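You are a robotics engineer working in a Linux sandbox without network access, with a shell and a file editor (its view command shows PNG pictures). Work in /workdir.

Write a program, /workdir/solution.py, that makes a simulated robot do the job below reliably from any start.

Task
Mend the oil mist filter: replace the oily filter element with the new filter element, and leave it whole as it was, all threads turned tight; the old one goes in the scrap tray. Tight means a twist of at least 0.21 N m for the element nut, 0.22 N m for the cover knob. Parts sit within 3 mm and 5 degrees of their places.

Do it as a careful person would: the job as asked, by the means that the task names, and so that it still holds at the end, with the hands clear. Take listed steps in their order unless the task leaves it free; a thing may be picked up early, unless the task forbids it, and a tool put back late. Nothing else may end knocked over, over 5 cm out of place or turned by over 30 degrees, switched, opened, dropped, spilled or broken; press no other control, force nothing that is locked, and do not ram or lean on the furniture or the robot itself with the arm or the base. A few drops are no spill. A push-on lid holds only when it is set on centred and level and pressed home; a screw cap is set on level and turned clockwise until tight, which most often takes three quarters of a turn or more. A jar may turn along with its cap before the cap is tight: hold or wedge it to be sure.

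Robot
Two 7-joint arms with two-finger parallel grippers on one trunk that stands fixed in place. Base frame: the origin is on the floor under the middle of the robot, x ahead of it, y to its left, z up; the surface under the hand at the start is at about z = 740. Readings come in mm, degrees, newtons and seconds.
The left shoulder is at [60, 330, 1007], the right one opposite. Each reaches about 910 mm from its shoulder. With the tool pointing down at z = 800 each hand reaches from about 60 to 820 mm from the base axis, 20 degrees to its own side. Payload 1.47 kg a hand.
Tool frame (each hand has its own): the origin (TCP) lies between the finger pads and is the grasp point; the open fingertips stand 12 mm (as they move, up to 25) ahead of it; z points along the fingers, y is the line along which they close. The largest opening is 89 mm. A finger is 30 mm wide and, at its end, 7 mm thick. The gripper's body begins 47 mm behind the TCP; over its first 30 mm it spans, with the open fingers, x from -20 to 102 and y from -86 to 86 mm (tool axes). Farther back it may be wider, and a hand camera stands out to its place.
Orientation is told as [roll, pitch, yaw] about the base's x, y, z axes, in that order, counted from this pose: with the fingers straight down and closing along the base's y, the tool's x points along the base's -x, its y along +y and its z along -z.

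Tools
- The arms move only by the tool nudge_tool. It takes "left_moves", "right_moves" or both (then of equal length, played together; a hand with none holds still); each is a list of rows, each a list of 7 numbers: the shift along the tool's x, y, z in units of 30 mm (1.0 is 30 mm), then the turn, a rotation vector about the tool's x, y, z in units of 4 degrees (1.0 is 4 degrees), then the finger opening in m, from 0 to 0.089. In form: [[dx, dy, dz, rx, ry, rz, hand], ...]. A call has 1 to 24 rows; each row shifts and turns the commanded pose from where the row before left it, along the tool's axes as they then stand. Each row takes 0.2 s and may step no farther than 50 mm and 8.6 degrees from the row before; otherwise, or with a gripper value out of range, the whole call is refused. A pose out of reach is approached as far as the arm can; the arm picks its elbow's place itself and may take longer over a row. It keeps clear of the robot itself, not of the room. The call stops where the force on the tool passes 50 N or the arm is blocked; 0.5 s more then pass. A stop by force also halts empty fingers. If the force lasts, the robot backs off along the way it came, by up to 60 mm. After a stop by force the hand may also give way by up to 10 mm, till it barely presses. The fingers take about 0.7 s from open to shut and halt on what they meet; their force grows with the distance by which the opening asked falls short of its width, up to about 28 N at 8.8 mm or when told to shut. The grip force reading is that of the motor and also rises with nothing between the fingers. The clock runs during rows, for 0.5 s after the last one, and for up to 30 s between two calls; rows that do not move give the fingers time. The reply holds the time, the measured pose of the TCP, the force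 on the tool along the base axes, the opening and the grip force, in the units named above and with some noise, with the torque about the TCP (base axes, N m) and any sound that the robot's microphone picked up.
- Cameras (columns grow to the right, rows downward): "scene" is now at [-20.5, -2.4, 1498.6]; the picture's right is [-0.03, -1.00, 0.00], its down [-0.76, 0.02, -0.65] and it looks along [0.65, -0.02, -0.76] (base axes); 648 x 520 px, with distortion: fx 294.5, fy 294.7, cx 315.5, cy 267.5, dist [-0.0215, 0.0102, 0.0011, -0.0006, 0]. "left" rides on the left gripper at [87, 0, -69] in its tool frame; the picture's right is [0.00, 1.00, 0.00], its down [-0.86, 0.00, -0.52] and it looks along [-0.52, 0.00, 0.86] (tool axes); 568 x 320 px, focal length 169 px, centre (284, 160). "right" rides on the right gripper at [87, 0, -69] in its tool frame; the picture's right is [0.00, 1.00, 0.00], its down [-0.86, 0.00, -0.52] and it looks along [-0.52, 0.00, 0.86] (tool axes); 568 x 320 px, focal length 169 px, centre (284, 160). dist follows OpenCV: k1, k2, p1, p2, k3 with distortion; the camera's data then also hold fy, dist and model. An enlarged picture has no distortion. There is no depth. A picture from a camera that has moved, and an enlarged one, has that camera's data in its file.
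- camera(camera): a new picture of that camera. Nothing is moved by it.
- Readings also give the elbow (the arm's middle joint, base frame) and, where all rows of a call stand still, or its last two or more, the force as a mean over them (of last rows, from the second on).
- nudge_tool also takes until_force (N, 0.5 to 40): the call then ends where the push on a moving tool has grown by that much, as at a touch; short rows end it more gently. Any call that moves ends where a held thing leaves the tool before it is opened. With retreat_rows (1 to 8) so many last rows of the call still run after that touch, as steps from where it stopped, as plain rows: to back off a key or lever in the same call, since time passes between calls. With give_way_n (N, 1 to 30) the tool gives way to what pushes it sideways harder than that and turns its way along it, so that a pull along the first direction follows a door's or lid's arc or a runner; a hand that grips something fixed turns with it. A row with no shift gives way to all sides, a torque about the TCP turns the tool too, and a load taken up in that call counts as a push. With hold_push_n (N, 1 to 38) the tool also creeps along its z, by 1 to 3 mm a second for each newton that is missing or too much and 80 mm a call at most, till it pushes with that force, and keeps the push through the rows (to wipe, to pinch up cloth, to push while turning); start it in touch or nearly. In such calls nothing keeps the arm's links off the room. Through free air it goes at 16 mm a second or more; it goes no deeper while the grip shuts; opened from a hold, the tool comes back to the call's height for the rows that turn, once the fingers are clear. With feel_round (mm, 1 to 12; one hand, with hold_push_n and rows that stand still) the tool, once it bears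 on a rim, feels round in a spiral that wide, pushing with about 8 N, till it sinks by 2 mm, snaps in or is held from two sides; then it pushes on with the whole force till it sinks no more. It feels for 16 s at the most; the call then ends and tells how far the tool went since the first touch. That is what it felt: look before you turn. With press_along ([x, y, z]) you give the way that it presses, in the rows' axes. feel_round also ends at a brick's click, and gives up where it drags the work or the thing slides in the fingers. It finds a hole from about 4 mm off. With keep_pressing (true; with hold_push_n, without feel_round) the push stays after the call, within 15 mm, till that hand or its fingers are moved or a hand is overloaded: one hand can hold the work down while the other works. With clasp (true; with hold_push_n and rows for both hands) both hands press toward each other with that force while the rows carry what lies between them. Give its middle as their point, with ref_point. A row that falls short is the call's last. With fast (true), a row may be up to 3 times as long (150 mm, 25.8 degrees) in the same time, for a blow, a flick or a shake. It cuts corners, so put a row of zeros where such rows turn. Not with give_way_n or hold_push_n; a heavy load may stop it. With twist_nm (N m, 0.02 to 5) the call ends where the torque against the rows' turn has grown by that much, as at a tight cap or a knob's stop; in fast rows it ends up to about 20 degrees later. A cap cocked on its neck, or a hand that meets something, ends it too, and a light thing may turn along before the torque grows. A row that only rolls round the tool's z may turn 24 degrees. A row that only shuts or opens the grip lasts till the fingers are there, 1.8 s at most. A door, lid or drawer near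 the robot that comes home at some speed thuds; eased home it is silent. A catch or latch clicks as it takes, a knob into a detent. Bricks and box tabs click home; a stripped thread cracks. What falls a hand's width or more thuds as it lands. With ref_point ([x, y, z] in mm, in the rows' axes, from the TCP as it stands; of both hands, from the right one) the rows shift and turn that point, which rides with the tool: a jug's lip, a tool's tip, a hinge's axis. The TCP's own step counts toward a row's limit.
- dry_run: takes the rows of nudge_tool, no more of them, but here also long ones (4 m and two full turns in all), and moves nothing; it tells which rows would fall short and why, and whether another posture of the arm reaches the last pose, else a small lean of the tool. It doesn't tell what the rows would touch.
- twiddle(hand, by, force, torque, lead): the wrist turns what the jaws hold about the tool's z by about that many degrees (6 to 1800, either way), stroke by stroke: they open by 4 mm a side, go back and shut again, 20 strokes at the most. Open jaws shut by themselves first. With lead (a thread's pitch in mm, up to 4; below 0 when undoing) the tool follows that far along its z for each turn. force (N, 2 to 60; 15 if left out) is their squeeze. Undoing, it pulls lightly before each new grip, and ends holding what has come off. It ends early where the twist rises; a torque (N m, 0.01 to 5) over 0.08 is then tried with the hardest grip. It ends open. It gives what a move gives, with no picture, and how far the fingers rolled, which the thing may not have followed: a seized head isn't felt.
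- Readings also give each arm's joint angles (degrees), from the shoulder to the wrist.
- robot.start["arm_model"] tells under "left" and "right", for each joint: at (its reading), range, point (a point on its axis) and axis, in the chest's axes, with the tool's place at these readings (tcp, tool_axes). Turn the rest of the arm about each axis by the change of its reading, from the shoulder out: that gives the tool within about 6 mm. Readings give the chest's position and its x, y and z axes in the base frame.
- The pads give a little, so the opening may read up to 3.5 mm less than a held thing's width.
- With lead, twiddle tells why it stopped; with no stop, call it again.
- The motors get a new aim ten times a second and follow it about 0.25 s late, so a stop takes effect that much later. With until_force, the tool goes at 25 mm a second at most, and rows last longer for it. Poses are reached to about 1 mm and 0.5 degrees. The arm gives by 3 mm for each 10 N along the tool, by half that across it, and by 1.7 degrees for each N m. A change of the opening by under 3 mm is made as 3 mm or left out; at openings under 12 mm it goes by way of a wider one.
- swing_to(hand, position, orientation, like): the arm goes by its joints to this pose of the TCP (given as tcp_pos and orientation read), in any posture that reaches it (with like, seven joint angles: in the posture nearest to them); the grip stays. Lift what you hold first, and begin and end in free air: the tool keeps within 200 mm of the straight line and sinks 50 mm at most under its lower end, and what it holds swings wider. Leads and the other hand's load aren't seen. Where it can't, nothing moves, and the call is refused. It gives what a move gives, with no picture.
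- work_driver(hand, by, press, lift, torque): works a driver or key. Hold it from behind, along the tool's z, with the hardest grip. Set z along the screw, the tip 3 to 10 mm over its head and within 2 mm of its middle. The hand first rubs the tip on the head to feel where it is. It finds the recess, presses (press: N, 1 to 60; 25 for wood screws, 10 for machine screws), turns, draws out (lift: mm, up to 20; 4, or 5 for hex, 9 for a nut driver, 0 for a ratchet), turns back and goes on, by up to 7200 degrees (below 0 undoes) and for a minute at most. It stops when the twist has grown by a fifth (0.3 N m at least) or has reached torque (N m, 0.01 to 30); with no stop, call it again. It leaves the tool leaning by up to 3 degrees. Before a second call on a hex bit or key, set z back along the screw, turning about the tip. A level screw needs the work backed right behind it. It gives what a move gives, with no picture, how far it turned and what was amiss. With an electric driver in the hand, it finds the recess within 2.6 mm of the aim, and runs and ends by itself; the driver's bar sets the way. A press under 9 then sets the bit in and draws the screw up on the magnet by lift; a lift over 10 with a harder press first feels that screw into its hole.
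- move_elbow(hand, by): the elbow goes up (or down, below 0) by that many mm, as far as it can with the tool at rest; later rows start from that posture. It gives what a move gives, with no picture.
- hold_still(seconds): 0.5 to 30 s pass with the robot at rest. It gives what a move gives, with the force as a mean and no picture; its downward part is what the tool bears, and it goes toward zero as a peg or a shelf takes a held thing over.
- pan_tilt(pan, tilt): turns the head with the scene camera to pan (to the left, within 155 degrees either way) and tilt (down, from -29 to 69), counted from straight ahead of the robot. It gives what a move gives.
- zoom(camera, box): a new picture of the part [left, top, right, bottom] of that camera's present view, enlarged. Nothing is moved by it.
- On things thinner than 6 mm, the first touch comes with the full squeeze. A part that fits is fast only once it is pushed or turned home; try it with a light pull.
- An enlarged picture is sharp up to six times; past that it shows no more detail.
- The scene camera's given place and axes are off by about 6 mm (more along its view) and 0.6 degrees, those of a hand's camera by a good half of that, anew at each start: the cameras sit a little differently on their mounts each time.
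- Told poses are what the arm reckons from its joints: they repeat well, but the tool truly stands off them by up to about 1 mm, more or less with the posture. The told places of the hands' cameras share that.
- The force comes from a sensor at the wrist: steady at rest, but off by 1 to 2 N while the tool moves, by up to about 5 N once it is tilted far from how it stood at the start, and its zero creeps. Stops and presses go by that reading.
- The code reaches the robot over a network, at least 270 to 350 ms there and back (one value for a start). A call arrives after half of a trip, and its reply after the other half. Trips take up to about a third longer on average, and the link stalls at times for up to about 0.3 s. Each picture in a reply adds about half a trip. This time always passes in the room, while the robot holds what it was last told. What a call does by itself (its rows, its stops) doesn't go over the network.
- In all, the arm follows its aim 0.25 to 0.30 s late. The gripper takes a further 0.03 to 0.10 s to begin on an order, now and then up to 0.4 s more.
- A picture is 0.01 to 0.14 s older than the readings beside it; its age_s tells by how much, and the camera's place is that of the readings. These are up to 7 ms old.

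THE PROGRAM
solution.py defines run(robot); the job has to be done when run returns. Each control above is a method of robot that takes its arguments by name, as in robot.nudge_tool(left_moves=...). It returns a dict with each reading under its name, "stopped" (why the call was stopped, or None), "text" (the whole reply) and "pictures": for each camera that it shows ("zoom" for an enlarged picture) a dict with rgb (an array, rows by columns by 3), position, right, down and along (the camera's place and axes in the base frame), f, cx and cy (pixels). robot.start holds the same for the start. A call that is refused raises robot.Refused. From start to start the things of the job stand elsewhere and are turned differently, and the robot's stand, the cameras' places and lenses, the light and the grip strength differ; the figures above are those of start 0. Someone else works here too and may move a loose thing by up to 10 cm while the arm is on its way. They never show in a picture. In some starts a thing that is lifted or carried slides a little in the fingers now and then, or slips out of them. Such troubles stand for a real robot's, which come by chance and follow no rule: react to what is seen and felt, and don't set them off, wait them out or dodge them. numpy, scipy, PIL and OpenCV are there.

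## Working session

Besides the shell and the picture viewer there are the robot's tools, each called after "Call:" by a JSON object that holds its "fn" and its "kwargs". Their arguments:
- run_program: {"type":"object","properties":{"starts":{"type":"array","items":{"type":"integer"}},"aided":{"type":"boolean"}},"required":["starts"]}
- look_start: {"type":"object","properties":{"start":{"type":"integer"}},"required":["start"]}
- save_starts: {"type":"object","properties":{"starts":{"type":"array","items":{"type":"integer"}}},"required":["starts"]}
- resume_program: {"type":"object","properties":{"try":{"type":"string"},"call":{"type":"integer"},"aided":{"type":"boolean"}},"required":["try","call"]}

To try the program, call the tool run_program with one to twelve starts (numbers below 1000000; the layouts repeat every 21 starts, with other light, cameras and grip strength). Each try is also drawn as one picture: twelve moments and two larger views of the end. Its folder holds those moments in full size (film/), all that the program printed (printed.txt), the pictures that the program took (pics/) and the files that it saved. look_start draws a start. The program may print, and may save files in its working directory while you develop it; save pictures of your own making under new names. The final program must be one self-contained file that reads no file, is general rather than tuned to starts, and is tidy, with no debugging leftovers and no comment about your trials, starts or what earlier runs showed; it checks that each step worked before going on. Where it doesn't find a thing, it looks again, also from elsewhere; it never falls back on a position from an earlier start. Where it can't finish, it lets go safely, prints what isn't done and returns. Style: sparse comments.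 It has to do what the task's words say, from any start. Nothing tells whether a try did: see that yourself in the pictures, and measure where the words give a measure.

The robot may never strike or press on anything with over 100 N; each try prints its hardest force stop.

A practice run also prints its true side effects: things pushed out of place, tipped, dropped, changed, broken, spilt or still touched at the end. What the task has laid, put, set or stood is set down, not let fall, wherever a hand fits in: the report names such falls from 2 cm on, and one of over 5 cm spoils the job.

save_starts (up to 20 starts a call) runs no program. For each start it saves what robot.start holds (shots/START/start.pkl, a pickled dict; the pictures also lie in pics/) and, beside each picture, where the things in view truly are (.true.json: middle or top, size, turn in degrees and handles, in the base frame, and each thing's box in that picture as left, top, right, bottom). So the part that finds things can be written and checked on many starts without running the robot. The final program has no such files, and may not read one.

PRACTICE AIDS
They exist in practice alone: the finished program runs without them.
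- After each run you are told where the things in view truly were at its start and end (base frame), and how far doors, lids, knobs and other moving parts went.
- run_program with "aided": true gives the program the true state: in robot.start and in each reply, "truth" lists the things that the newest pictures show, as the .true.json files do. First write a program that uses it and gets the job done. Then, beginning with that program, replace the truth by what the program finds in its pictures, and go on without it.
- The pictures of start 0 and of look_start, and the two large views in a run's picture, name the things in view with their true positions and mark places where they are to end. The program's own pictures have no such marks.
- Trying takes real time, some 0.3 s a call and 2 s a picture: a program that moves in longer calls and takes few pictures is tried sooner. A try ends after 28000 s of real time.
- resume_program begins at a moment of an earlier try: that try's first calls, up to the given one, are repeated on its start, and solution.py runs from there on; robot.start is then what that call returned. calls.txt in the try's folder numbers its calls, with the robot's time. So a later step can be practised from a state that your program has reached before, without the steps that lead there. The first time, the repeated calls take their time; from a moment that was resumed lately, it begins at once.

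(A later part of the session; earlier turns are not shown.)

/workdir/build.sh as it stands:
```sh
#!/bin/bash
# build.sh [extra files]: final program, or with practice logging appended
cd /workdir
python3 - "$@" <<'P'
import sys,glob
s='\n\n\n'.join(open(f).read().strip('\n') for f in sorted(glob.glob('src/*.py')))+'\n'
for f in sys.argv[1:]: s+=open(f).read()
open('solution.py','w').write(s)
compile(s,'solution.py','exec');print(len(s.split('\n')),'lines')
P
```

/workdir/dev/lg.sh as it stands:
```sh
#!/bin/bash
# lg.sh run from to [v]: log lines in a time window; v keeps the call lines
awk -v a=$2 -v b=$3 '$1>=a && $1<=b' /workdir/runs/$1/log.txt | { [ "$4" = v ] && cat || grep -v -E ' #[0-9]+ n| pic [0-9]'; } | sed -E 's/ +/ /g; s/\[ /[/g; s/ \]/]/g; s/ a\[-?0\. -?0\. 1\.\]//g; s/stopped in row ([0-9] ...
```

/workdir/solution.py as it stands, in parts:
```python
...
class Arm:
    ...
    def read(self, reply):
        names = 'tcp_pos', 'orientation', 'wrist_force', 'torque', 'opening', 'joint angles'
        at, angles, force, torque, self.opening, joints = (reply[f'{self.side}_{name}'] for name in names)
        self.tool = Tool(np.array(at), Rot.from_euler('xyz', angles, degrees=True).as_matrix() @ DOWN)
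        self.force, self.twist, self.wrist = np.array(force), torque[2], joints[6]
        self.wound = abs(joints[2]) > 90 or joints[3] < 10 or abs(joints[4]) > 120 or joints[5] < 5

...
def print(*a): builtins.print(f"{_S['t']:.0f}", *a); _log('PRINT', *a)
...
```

```bash
cd /workdir && W=190 dev/lg.sh 020_start6 715 1260 | grep -v -E 'settle|feel' | head -120
```

```text
 718.6 > unwind 
 718.6 > put_on_rod filter cover
 718.6 > locate_filter 
 718.6 FAULT drop filter cover
 723.5 PRINT filter cover: it slipped out of the fingers
 723.5 > let_go 
 726.2 > find filter cover
 726.2 > unwind 
 726.2 > search filter cover
 727.9 = resting_poses . filter cover [..] 3 -> (P[505.5 499. 784.] a[1. 0. 0.] P[597.5 499. 784.] a[1. 0. 0.] P[265.5 127. 774.] a[0.1 0.99 0.]) TRUE [-266.0, 327.0, 32.0] yaw24.0 tilt93 @7
 739.3 > examine filter cover [505.5 499. 784.]
 739.3 = any_pose (.) filter cover [505.5 499. 784.] <<run_path>.Bench object at 0x7fb255cc9a90> -> P[506.7 493. 786.6] a[0.98 0.13 -0.14] TRUE [-266.0, 327.0, 32.0] yaw24.0 tilt93 @739.3
 739.3 score 0.30 P[506.7 493. 786.6] a[0.98 0.13 -0.14]
 748.4 = any_pose (. . .) filter cover [506.66 493. 786.62] <<run_path>.Bench object at 0x7fb255cc9a90> -> P[503.7 521.7 785.5] a[0.99 0.08 -0.09] TRUE [-266.0, 327.0, 32.0] yaw24.0 tilt93 @
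 748.4 score 0.16 P[503.7 521.7 785.5] a[0.99 0.08 -0.09]
 748.4 < examine -> (0.16 P[503.7 521.7 785.5] a[0.99 0.08 -0.09]) TRUE [-266.0, 327.0, 32.0] yaw24.0 tilt93 @748.4
 760.0 > examine filter cover [589.69 180.5 850.07]
 760.0 = any_pose (.) filter cover [589.69 180.5 850.07] <<run_path>.Bench object at 0x7fb255cc9a90> -> P[591.5 178.7 815.] a[-0.21 0.08 0.97] TRUE [-266.0, 327.0, 32.0] yaw24.0 tilt93 @760.
 760.0 score 0.39 P[591.5 178.7 815.] a[-0.21 0.08 0.97]
 768.0 = any_pose (. . .) filter cover [591.5 178.67 815.02] <<run_path>.Bench object at 0x7fb255cc9a90> -> P[601. 174.9 812.9] a[0.28 -0.14 -0.95] TRUE [-266.0, 327.0, 32.0] yaw24.0 tilt93 
 768.0 score 0.25 P[601. 174.9 812.9] a[0.28 -0.14 -0.95]
 768.0 < examine -> (0.25 P[601. 174.9 812.9] a[0.28 -0.14 -0.95]) TRUE [-266.0, 327.0, 32.0] yaw24.0 tilt93 @768.0
 779.0 > examine filter cover [597.5 499. 784.]
 779.0 = any_pose (.) filter cover [597.5 499. 784.] <<run_path>.Bench object at 0x7fb255cc9a90> -> P[595.6 457.3 823.8] a[1. -0.07 0.07] TRUE [-266.0, 327.0, 32.0] yaw24.0 tilt93 @779.0
 779.0 score 0.14 P[595.6 457.3 823.8] a[1. -0.07 0.07]
 787.4 = any_pose (. . .) filter cover [595.56 457.26 823.85] <<run_path>.Bench object at 0x7fb255cc9a90> -> P[594.8 515.3 784.8] a[0.99 -0.05 0.09] TRUE [-266.0, 327.0, 32.0] yaw24.0 tilt93
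 787.4 score 0.06 P[594.8 515.3 784.8] a[0.99 -0.05 0.09]
 787.4 < examine -> (0.06 P[594.8 515.3 784.8] a[0.99 -0.05 0.09]) TRUE [-266.0, 327.0, 32.0] yaw24.0 tilt93 @787.4
 800.1 > examine filter cover [265.5 127. 774.]
 800.1 = any_pose (.) filter cover [265.5 127. 774.] <<run_path>.Bench object at 0x7fb255cc9a90> -> P[261.1 174.3 773.2] a[-0.05 -1. -0.05] TRUE [-266.0, 327.0, 32.0] yaw24.0 tilt93 @800.1
 800.1 score 0.20 P[261.1 174.3 773.2] a[-0.05 -1. -0.05]
 809.8 = any_pose (. . .) filter cover [261.06 174.27 773.16] <<run_path>.Bench object at 0x7fb255cc9a90> -> P[265.3 174.3 777.9] a[-0.01 -1. -0.01] TRUE [-266.0, 327.0, 32.0] yaw24.0 tilt93
 809.8 score 0.10 P[265.3 174.3 777.9] a[-0.01 -1. -0.01]
 809.8 < examine -> (0.10 P[265.3 174.3 777.9] a[-0.01 -1. -0.01]) TRUE [-266.0, 327.0, 32.0] yaw24.0 tilt93 @809.8
 821.7 = resting_poses . filter cover [..] 3 -> (P[525.5 471. 784.] a[-0.1 0.99 0.] P[469.5 459. 784.] a[-0.31 0.95 0.] P[505.5 531. 784.] a[1. 0. 0.]) TRUE [-266.0, 327.0, 32.0] yaw24.0 til
 831.9 > examine filter cover [525.5 471. 784.]
 831.9 = any_pose (.) filter cover [525.5 471. 784.] <<run_path>.Bench object at 0x7fb255cc9a90> -> P[516.9 520.9 797.2] a[1. 0.01 -0.04] TRUE [-266.0, 327.0, 32.0] yaw24.0 tilt93 @831.9
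 831.9 score 0.23 P[516.9 520.9 797.2] a[1. 0.01 -0.04]
 839.6 = any_pose (. . .) filter cover [516.91 520.95 797.22] <<run_path>.Bench object at 0x7fb255cc9a90> -> P[510.3 525.2 789.8] a[0.98 0.02 -0.21] TRUE [-266.0, 327.0, 32.0] yaw24.0 tilt93
 839.6 score 0.18 P[510.3 525.2 789.8] a[0.98 0.02 -0.21]
 839.6 < examine -> (0.18 P[510.3 525.2 789.8] a[0.98 0.02 -0.21]) TRUE [-266.0, 327.0, 32.0] yaw24.0 tilt93 @839.6
 850.3 > examine filter cover [469.5 459. 784.]
 850.3 = any_pose (.) filter cover [469.5 459. 784.] <<run_path>.Bench object at 0x7fb255cc9a90> -> P[499.7 496.3 820.4] a[-0. -0.94 -0.35] TRUE [-266.0, 327.0, 32.0] yaw24.0 tilt93 @850.3
 850.3 score 0.29 P[499.7 496.3 820.4] a[-0. -0.94 -0.35]
 857.7 = any_pose (. . .) filter cover [499.69 496.3 820.42] <<run_path>.Bench object at 0x7fb255cc9a90> -> P[508.8 522.9 789.5] a[0.98 0.01 -0.19] TRUE [-266.0, 327.0, 32.0] yaw24.0 tilt93 
 857.7 score 0.18 P[508.8 522.9 789.5] a[0.98 0.01 -0.19]
 857.7 < examine -> (0.18 P[508.8 522.9 789.5] a[0.98 0.01 -0.19]) TRUE [-266.0, 327.0, 32.0] yaw24.0 tilt93 @857.7
 868.9 > examine filter cover [505.5 531. 784.]
 868.9 = any_pose (.) filter cover [505.5 531. 784.] <<run_path>.Bench object at 0x7fb255cc9a90> -> P[512.1 518. 805.6] a[0.97 0.08 -0.21] TRUE [-266.0, 327.0, 32.0] yaw24.0 tilt93 @868.9
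 868.9 score 0.27 P[512.1 518. 805.6] a[0.97 0.08 -0.21]
 876.7 = any_pose (. . .) filter cover [512.06 517.96 805.62] <<run_path>.Bench object at 0x7fb255cc9a90> -> P[510.4 524.4 791.3] a[0.98 0. -0.22] TRUE [-266.0, 327.0, 32.0] yaw24.0 tilt93 @
 876.7 score 0.20 P[510.4 524.4 791.3] a[0.98 0. -0.22]
 876.7 < examine -> (0.20 P[510.4 524.4 791.3] a[0.98 0. -0.22]) TRUE [-266.0, 327.0, 32.0] yaw24.0 tilt93 @876.7
 890.7 = resting_poses . filter cover [..] 3 -> (P[633.5 303. 784.] a[0.91 0.41 0.] P[517.5 139. 784.] a[-0.98 0.21 0.] P[665.5 383. 784.] a[-0.91 0.41 0.]) TRUE [-266.0, 327.0, 32.0] yaw24.
 901.1 > examine filter cover [633.5 303. 784.]
 901.1 = any_pose (.) filter cover [633.5 303. 784.] <<run_path>.Bench object at 0x7fb255cc9a90> -> P[634.3 256.5 810.8] a[0.59 -0.13 0.8] TRUE [-266.0, 327.0, 32.0] yaw24.0 tilt93 @901.1
 901.1 score 0.19 P[634.3 256.5 810.8] a[0.59 -0.13 0.8]
 911.4 = any_pose (. . .) filter cover [634.34 256.48 810.81] <<run_path>.Bench object at 0x7fb255cc9a90> -> P[584.4 184.4 823.7] a[0.02 -0.05 1.] TRUE [-266.0, 327.0, 32.0] yaw24.0 tilt93 @
 911.4 score 0.24 P[584.4 184.4 823.7] a[0.02 -0.05 1.]
 911.4 < examine -> (0.24 P[584.4 184.4 823.7]) TRUE [-266.0, 327.0, 32.0] yaw24.0 tilt93 @911.4
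 924.8 > examine filter cover [517.5 139. 784.]
 924.8 = any_pose (.) filter cover [517.5 139. 784.] <<run_path>.Bench object at 0x7fb255cc9a90> -> P[526. 125.9 820.2] a[0.99 -0.09 -0.05] TRUE [-266.0, 327.0, 32.0] yaw24.0 tilt93 @924.8
 924.8 score 0.23 P[526. 125.9 820.2] a[0.99 -0.09 -0.05]
 933.0 = any_pose (. . .) filter cover [526.04 125.88 820.16] <<run_path>.Bench object at 0x7fb255cc9a90> -> P[580.6 167.2 813.9] a[-0.44 -0.42 0.79] TRUE [-266.0, 327.0, 32.0] yaw24.0 tilt9
 933.0 score 0.19 P[580.6 167.2 813.9] a[-0.44 -0.42 0.79]
 933.0 < examine -> (0.19 P[580.6 167.2 813.9] a[-0.44 -0.42 0.79]) TRUE [-266.0, 327.0, 32.0] yaw24.0 tilt93 @933.0
 945.3 > examine filter cover [665.5 383. 784.]
 945.3 = any_pose (.) filter cover [665.5 383. 784.] <<run_path>.Bench object at 0x7fb255cc9a90> -> P[699.1 363.5 808.1] a[-0.86 0. -0.51] TRUE [-266.0, 327.0, 32.0] yaw24.0 tilt93 @945.3
 945.3 score 0.14 P[699.1 363.5 808.1] a[-0.86 0. -0.51]
 954.3 = any_pose (. . .) filter cover [699.12 363.52 808.08] <<run_path>.Bench object at 0x7fb255cc9a90> -> P[701.2 389.5 801.9] a[-0. 0.02 1.] TRUE [-266.0, 327.0, 32.0] yaw24.0 tilt93 @95
 954.3 score 0.08 P[701.2 389.5 801.9] a[-0. 0.02 1.]
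 954.3 < examine -> (0.08 P[701.2 389.5 798.]) TRUE [-266.0, 327.0, 32.0] yaw24.0 tilt93 @954.3
 967.3 = resting_poses . filter cover [..] 3 -> (P[241.5 267. 774.] a[-0.1 0.99 0.] P[489.5 499. 784.] a[1. 0. 0.] P[333.5 271. 774.] a[0.31 0.95 0.]) TRUE [-266.0, 327.0, 32.0] yaw24.0 tilt
 979.0 > examine filter cover [241.5 267. 774.]
 979.0 = any_pose (.) filter cover [241.5 267. 774.] <<run_path>.Bench object at 0x7fb255cc9a90> -> P[240.7 264.1 775.8] a[0.02 1. 0.05] TRUE [-266.0, 327.0, 32.0] yaw24.0 tilt93 @979.0
 979.0 score 0.23 P[240.7 264.1 775.8] a[0.02 1. 0.05]
 987.8 = any_pose (. . .) filter cover [240.69 264.07 775.79] <<run_path>.Bench object at 0x7fb255cc9a90> -> P[232.5 265.6 786.3] a[0.02 1. 0.04] TRUE [-266.0, 327.0, 32.0] yaw24.0 tilt93 @9
 987.8 score 0.11 P[232.5 265.6 786.3] a[0.02 1. 0.04]
 987.8 < examine -> (0.11 P[232.5 265.6 786.3] a[0.02 1. 0.04]) TRUE [-266.0, 327.0, 32.0] yaw24.0 tilt93 @987.8
 998.7 > examine filter cover [489.5 499. 784.]
 998.7 = any_pose (.) filter cover [489.5 499. 784.] <<run_path>.Bench object at 0x7fb255cc9a90> -> P[490.2 492. 787.7] a[0.99 -0.1 0.11] TRUE [-266.0, 327.0, 32.0] yaw24.0 tilt93 @998.7
 998.7 score 0.29 P[490.2 492. 787.7] a[0.99 -0.1 0.11]
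1007.0 = any_pose (. . .) filter cover [490.19 492.02 787.73] <<run_path>.Bench object at 0x7fb255cc9a90> -> P[493.8 519.9 786.8] a[0.99 -0.07 0.15] TRUE [-266.0, 327.0, 32.0] yaw24.0 tilt93
1007.0 score 0.14 P[493.8 519.9 786.8] a[0.99 -0.07 0.15]
1007.0 < examine -> (0.14 P[493.8 519.9 786.8] a[0.99 -0.07 0.15]) TRUE [-266.0, 327.0, 32.0] yaw24.0 tilt93 @1007.0
1018.5 > examine filter cover [333.5 271. 774.]
1018.5 = any_pose (.) filter cover [333.5 271. 774.] <<run_path>.Bench object at 0x7fb255cc9a90> -> P[269.4 273.4 800.4] a[0.34 0.83 0.44] TRUE [-266.0, 327.0, 32.0] yaw24.0 tilt93 @1018.5
1018.5 score 0.08 P[269.4 273.4 800.4] a[0.34 0.83 0.44]
1018.5 < examine -> (0 P[269.4 273.4 800.4] a[0.34 0.83 0.44]) TRUE [-266.0, 327.0, 32.0] yaw24.0 tilt93 @1018.5
1024.4 = resting_poses . filter cover [..] 3 -> (P[713.5 403. 784.] a[0.31 0.95 0.] P[661.5 499. 784.] a[-0.98 0.21 0.] P[597.5 275. 784.] a[-0.31 0.95 0.]) TRUE [-266.0, 327.0, 32.0] yaw24.
1034.8 > examine filter cover [713.5 403. 784.]
1034.8 = any_pose (.) filter cover [713.5 403. 784.] <<run_path>.Bench object at 0x7fb255cc9a90> -> P[738.6 432.7 811.7] a[0.03 -1. 0.02] TRUE [-266.0, 327.0, 32.0] yaw24.0 tilt93 @1034.8
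1034.8 score 0.18 P[738.6 432.7 811.7] a[0.03 -1. 0.02]
1043.3 = any_pose (. . .) filter cover [738.57 432.73 811.7] <<run_path>.Bench object at 0x7fb255cc9a90> -> P[750.5 520.5 783.9] a[0.03 -0.99 -0.1] TRUE [-266.0, 327.0, 32.0] yaw24.0 tilt93 
1043.3 score 0.16 P[750.5 520.5 783.9] a[0.03 -0.99 -0.1]
1043.3 < examine -> (0.16 P[750.5 520.5 783.9] a[0.03 -0.99 -0.1]) TRUE [-266.0, 327.0, 32.0] yaw24.0 tilt93 @1043.3
1055.9 > examine filter cover [661.5 499. 784.]
1055.9 = any_pose (.) filter cover [661.5 499. 784.] <<run_path>.Bench object at 0x7fb255cc9a90> -> P[672.6 452.2 807.] a[0. -0.72 -0.7] TRUE [-266.0, 327.0, 32.0] yaw24.0 tilt93 @1055.9
1055.9 score 0.14 P[672.6 452.2 807.] a[0. -0.72 -0.7]
1064.8 = any_pose (. . .) filter cover [672.6 452.25 807.] <<run_path>.Bench object at 0x7fb255cc9a90> -> P[671.1 404.2 805.4] a[-0.11 0.66 0.74] TRUE [-266.0, 327.0, 32.0] yaw24.0 tilt93 @1
1064.8 score 0.07 P[671.1 404.2 805.4] a[-0.11 0.66 0.74]
1064.8 < examine -> (0.07 P[671.1 404.2 805.4] a[-0.11 0.66 0.74]) TRUE [-266.0, 327.0, 32.0] yaw24.0 tilt93 @1064.8
1076.9 > examine filter cover [597.5 275. 784.]
1076.9 = any_pose (.) filter cover [597.5 275. 784.] <<run_path>.Bench object at 0x7fb255cc9a90> -> P[624.8 190.2 927.4] a[0.28 0.15 0.95] TRUE [-266.0, 327.0, 32.0] yaw24.0 tilt93 @1076.9
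1076.9 score 0.31 P[624.8 190.2 927.4] a[0.28 0.15 0.95]
1085.3 = any_pose (. . .) filter cover [624.79 190.17 927.41] <<run_path>.Bench object at 0x7fb255cc9a90> -> P[587.6 189.9 800.1] a[0.03 0.25 -0.97] TRUE [-266.0, 327.0, 32.0] yaw24.0 tilt93
1085.3 score 0.23 P[587.6 189.9 800.1] a[0.03 0.25 -0.97]
1085.3 < examine -> (0.23 P[587.6 189.9 800.1] a[0.03 0.25 -0.97]) TRUE [-266.0, 327.0, 32.0] yaw24.0 tilt93 @1085.3
1096.4 = resting_poses . filter cover [..] 3 -> (P[705.5 315. 784.] a[0.98 0.21 0.] P[629.5 303. 784.] a[-0.81 0.59 0.] P[485.5 -165. 784.] a[1. 0. 0.]) TRUE [-266.0, 327.0, 32.0] yaw24.0 ti
1105.5 > examine filter cover [705.5 315. 784.]
1105.5 = any_pose (.) filter cover [705.5 315. 784.] <<run_path>.Bench object at 0x7fb255cc9a90> -> P[642.1 251.7 805.1] a[0.42 0.57 -0.71] TRUE [-266.0, 327.0, 32.0] yaw24.0 tilt93 @1105.5
1105.5 score 0.21 P[642.1 251.7 805.1] a[0.42 0.57 -0.71]
1114.2 = any_pose (. . .) filter cover [642.06 251.72 805.13] <<run_path>.Bench object at 0x7fb255cc9a90> -> P[601.8 178.7 857.1] a[0.19 -0.03 0.98] TRUE [-266.0, 327.0, 32.0] yaw24.0 tilt93
1114.2 score 0.19 P[601.8 178.7 857.1] a[0.19 -0.03 0.98]
1114.2 < examine -> (0.19 P[601.8 178.7 857.1] a[0.19 -0.03 0.98]) TRUE [-266.0, 327.0, 32.0] yaw24.0 tilt93 @1114.2
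1126.5 > examine filter cover [629.5 303. 784.]
1126.5 = any_pose (.) filter cover [629.5 303. 784.] <<run_path>.Bench object at 0x7fb255cc9a90> -> P[605.3 222.4 804.8] a[0. -0.34 0.94] TRUE [-266.0, 327.0, 32.0] yaw24.0 tilt93 @1126.5
1126.5 score 0.21 P[605.3 222.4 804.8] a[0. -0.34 0.94]
1135.0 = any_pose (. . .) filter cover [605.26 222.37 804.82] <<run_path>.Bench object at 0x7fb255cc9a90> -> P[597. 183.6 816.] a[-0.17 -0.23 0.96] TRUE [-266.0, 327.0, 32.0] yaw24.0 tilt93 
1135.0 score 0.23 P[597. 183.6 816.] a[-0.17 -0.23 0.96]
```

View /workdir/runs/020_start6/film.png

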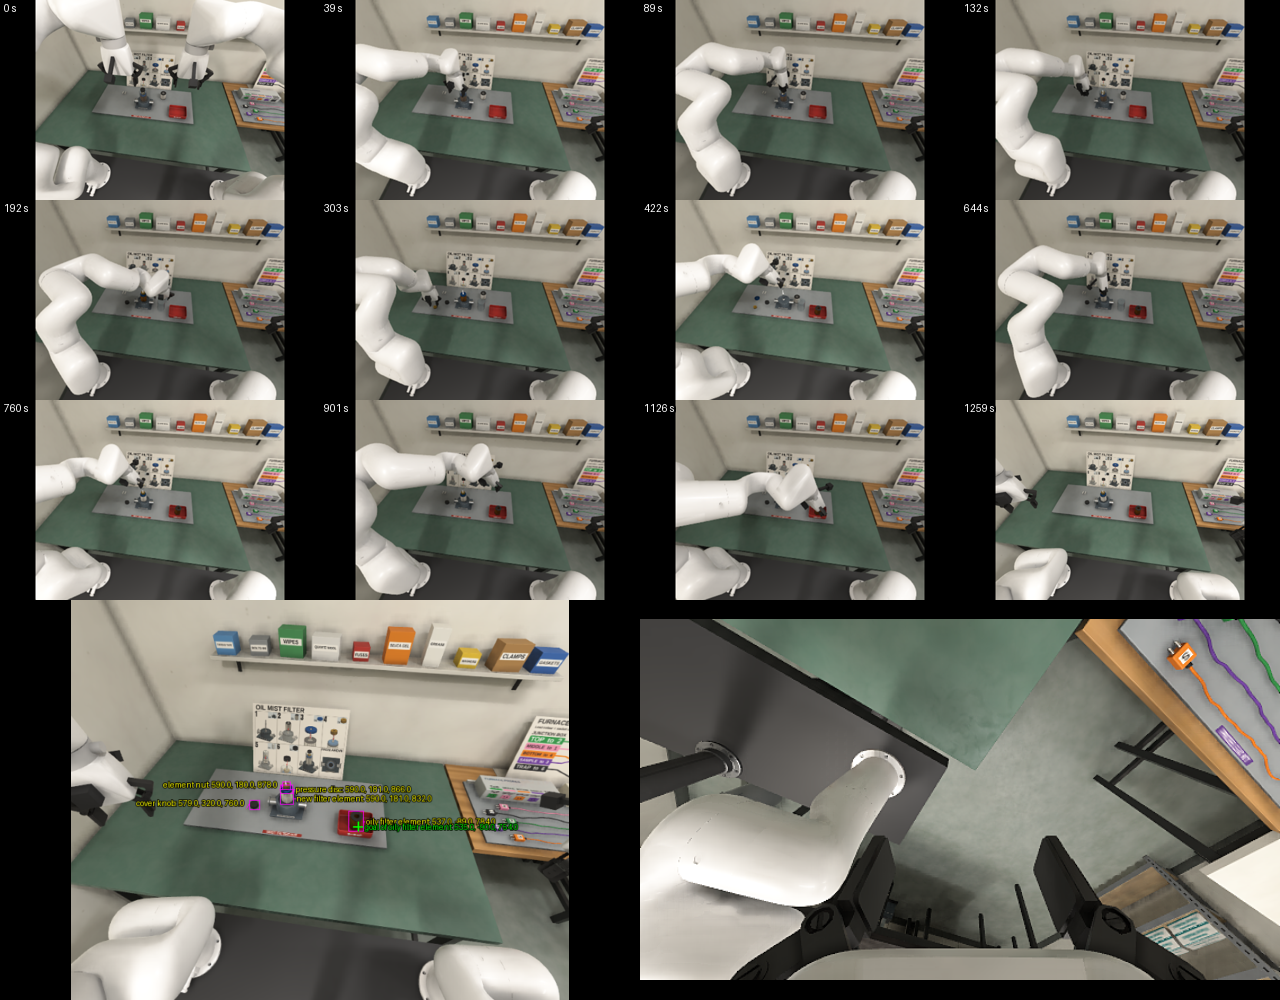

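```bash
cd /workdir; cat dev/ed.py; grep -l -i "fell\|fall" runs/*/*.txt 2>/dev/null | head; ls runs | wc -l; ls runs/020_start0
```

```text
def sub(p,a,b):
    p='/workdir/src/'+p+'.py';s=open(p).read();assert s.count(a)==1,(p,a,s.count(a));open(p,'w').write(s.replace(a,b))
def cut(p,a,b,new):
    p='/workdir/src/'+p+'.py';s=open(p).read();i=s.index(a);j=s.index(b,i) if b else len(s);open(p,'w').write(s[:i]+new+s[j:])
runs/009_start0/log.txt
runs/009_start1/log.txt
runs/009_start10/log.txt
runs/009_start13/log.txt
runs/009_start17/log.txt
runs/009_start18/log.txt
runs/009_start2/log.txt
runs/009_start3/log.txt
runs/009_start5/log.txt
runs/009_start7/log.txt
111
calls.txt
film
film.png
log.pkl
log.txt
pics
printed.txt
solution.py
```

```bash
cd /workdir && ./build.sh && python3 - <<'P'
import ast,re,collections
s=open('solution.py').read()
t=ast.parse(s)
defs=set()
for n in ast.walk(t):
    if isinstance(n,(ast.FunctionDef,ast.ClassDef)): defs.add(n.name)
    if isinstance(n,ast.Name) and isinstance(n.ctx,ast.Store): defs.add(n.id)
    if isinstance(n,ast.Attribute) and isinstance(n.ctx,ast.Store): defs.add(n.attr)
    if isinstance(n,ast.alias): defs.add(n.asname or n.name)
use=collections.Counter()
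for n in ast.walk(t):
    if isinstance(n,ast.Name) and isinstance(n.ctx,ast.Load): use[n.id]+=1
    if isinstance(n,ast.Attribute) and isinstance(n.ctx,ast.Load): use[n.attr]+=1
print([d for d in defs if not use[d]])
for f in ast.walk(t):
    if isinstance(f,ast.FunctionDef):
        st={n.id for n in ast.walk(f) if isinstance(n,ast.Name) and isinstance(n.ctx,ast.Store)}|{a.arg for a in f.args.args}
        ld={n.id for n in ast.walk(f) if isinstance(n,ast.Name) and isinstance(n.ctx,ast.Load)}
        u=st-ld-{'_','self'}
        if u: print(f.name,u)
for i,l in enumerate(s.split('\n')):
    if len(l)>120: print(i+1,len(l),l.strip()[:150])
P
W=200 dev/lg.sh 020_start0 365 420 | grep -v -E 'settle|feel' | head -40
```

```text
1563 lines
['_', '__add__', 'ground']
131 126 FILTER_SHAPE = HOUSING_SHAPE + KNOB_SHAPE.raised(158.5) + Shape([(21.5, 120, TOP)], [(29, 60, 146)], [(19, 120, ANY, 'blue')])
371 124 return np.concatenate([(v.project(top) - uv) / v.scale(top) for v, uv in zip(views, seen)] + [(x - start) / spread])
418 123 x = fit_edges([view], part.shape, place, best, np.where(odd[scores.argmax()], 2, [1, 0.5, 0.4]), (1.2, 0.8, 0.5), best)
439 122 found = sorted(cv2.findContours(mask, cv2.RETR_EXTERNAL, cv2.CHAIN_APPROX_NONE)[0], key=cv2.contourArea, reverse=True)
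490 123 ways = [(part.half, UP), (part.half, -UP)] + [(part.girth, a) for a in heading(np.arange(0, 180, 12 if large else 20))]
597 125 np.vstack([grid((-12, 12), (inner + 5, inner + 28), (end - 60, end - 38)), grid((-14, 14), (15, 66), (-85,))])]
618 122 return np.vstack([cylinder(pose, r * part.girth, h * part.half) for r in (0.15, 0.55, 1) for h in (0, 0.33, 0.67, 1)])
654 125 forearm = np.arctan2(wrist[2], wrist @ out) - np.arccos(min((351 ** 2 + stretch ** 2 - 298 ** 2) / 702 / stretch, 1))
865 121 return np.where(self.tray.outside(points) < 0, BOARD + 4, np.where(self.board.outside(points) < 0, BOARD, TABLE))
885 127 for where, height in ((board, 0), (bars, 10), (np.abs(left) < 235, leaflet), (wall < 0, 4), (np.abs(wall + 1) < 6, 36),
905 123 cost = norm(spots - self.filter_at) / 15 + 20 * (spots[:, 2] < BOARD) + np.maximum(45 - space[space > room], 0) / 3
920 126 cv2.polylines(view.blind, [cv2.convexHull(view.project(self.board.corners()[1::2]).astype(np.int32))], True, 1, 9)
1010 123 return raised(tool, max(self.arm.headroom() - clearance(self.bench.relief(margin=25), tool, self.arm.points()), 0))
1395 124 """Moves a part to a free spot, turned by up to a quarter towards upright, and tells whether it could be grasped."""
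1485 121 """Lowers the tool to the goal, aiming afresh `lead` over it. Where it catches on an edge, it tries all round."""
 370.3 > unwind 
 370.3 > locate_tray 
 370.3 FAULT drop oily element
 374.8 PRINT oily element: it slipped out of the fingers
 374.8 > let_go 
 377.2 > find oily element
 377.2 > unwind 
 377.2 > search oily element
 379.4 = resting_poses . oily element [..] 3 -> (P[502.5 87.8 780.] P[582.5 179.8 839.] a[-0. -0. -1.] P[558.5 223.8 784.] a[0.81 0.59 0.]) TRUE [502.0, 88.0, 780.0] yaw-127.0 tilt0 @379.4
 384.3 > examine oily element [502.5 87.75 780.]
 384.3 = any_pose (.) oily element [502.5 87.75 780.] <<run_path>.Bench object at 0x7f3669ef9a90> -> P[499.9 81.9 782.2] a[0.1 0.24 0.97] TRUE [502.0, 88.0, 780.0] yaw-127.0 tilt0 @384.3
 384.3 score 0.45 P[499.9 81.9 782.2] a[0.1 0.24 0.97]
 391.4 = any_pose (. . .) oily element [499.94 81.92 782.22] <<run_path>.Bench object at 0x7f3669ef9a90> -> P[502.4 88.1 779.2] TRUE [502.0, 88.0, 780.0] yaw-127.0 tilt0 @391.4
 391.4 score 0.49 P[502.4 88.1 779.2]
 391.4 < examine -> (0.49 P[502.4 88.1 780.]) TRUE [502.0, 88.0, 780.0] yaw-127.0 tilt0 @391.4
 391.4 < search -> P[502.4 88.1 780.] TRUE [502.0, 88.0, 780.0] yaw-127.0 tilt0 @391.4
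 391.4 < find -> P[502.4 88.1 780.] TRUE [502.0, 88.0, 780.0] yaw-127.0 tilt0 @391.4
 391.4 > locate_tray 
 398.6 = choose_grasp oily element P[502.4 88.1 780.] True -> G(T[502.4 88.1 809.] b16 t30 [-14.5 -0. 25.1] p30 gap62) TRUE [502.0, 88.0, 780.0] yaw-127.0 tilt0 @398.6
 398.6 > pick oily element G(T[502.4 88.1 809.] b16 t30 [-14.5 -0. 25.1] p30 gap62)
 398.6 > reach_round G(T[502.4 88.1 809.] b16 t30 [-14.5 -0. 25.1] p30 gap62)
 409.7 > lift 
 413.6 > unwind 
 413.6 > locate_tray 
 416.9 > put_down [..] [..]
 416.9 = choose_place [..] [..] -> ([535. -88.75 754.] -11.40)
```

```bash
cd /workdir && for f in runs/*/log.txt; do if grep -q 'FAULT drop oily\|oily element: it slipped' $f; then echo $f $(awk '/FAULT drop oily|oily element: it slipped/{s=1} s&&/> pick oily/{n++} END{print n+0}' $f) $(grep -E '< search' $f | grep -m1 -o 'P\[.*' | cut -c1-120); fi; done; diff <(sed -n '/def scrap/,/def fit/p' /tmp/src_012/h_job.py) <(sed -n '/def scrap/,/def fit/p' src/h_job.py); ls /tmp | head -50
```

```text
runs/014_start1/log.txt 2 P[368.3 133.9 762.8] a[0.84 0.54 0.01] TRUE [369.0, 133.0, 763.0] yaw122.0 tilt90 @401.2
runs/014_start10/log.txt 2 P[689.8 81.5 847.6] a[0. 0. 1.] TRUE [690.0, 80.0, 850.0] yaw-90.0 tilt0 @230.9
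runs/014_start9/log.txt 2 P[620.3 190.5 765.2] a[-0.1 -0.52 0.85] TRUE [620.0, 190.0, 765.0] yaw-75.0 tilt35 @364.1
runs/020_start0/log.txt 1 P[502.4 88.1 780. ] a[0. 0. 1.] TRUE [502.0, 88.0, 780.0] yaw-127.0 tilt0 @391.4
a.png
a0
a1
allres.pkl
bash_jobs.1000
bash_tool_687b774c-fe6c-41e6-861c-5f0b812631d8
g_sweep.py
h_sweep.py
knobres.pkl
o0
o1
solution_012.py
src_011
src_012
src_020
v.py
```

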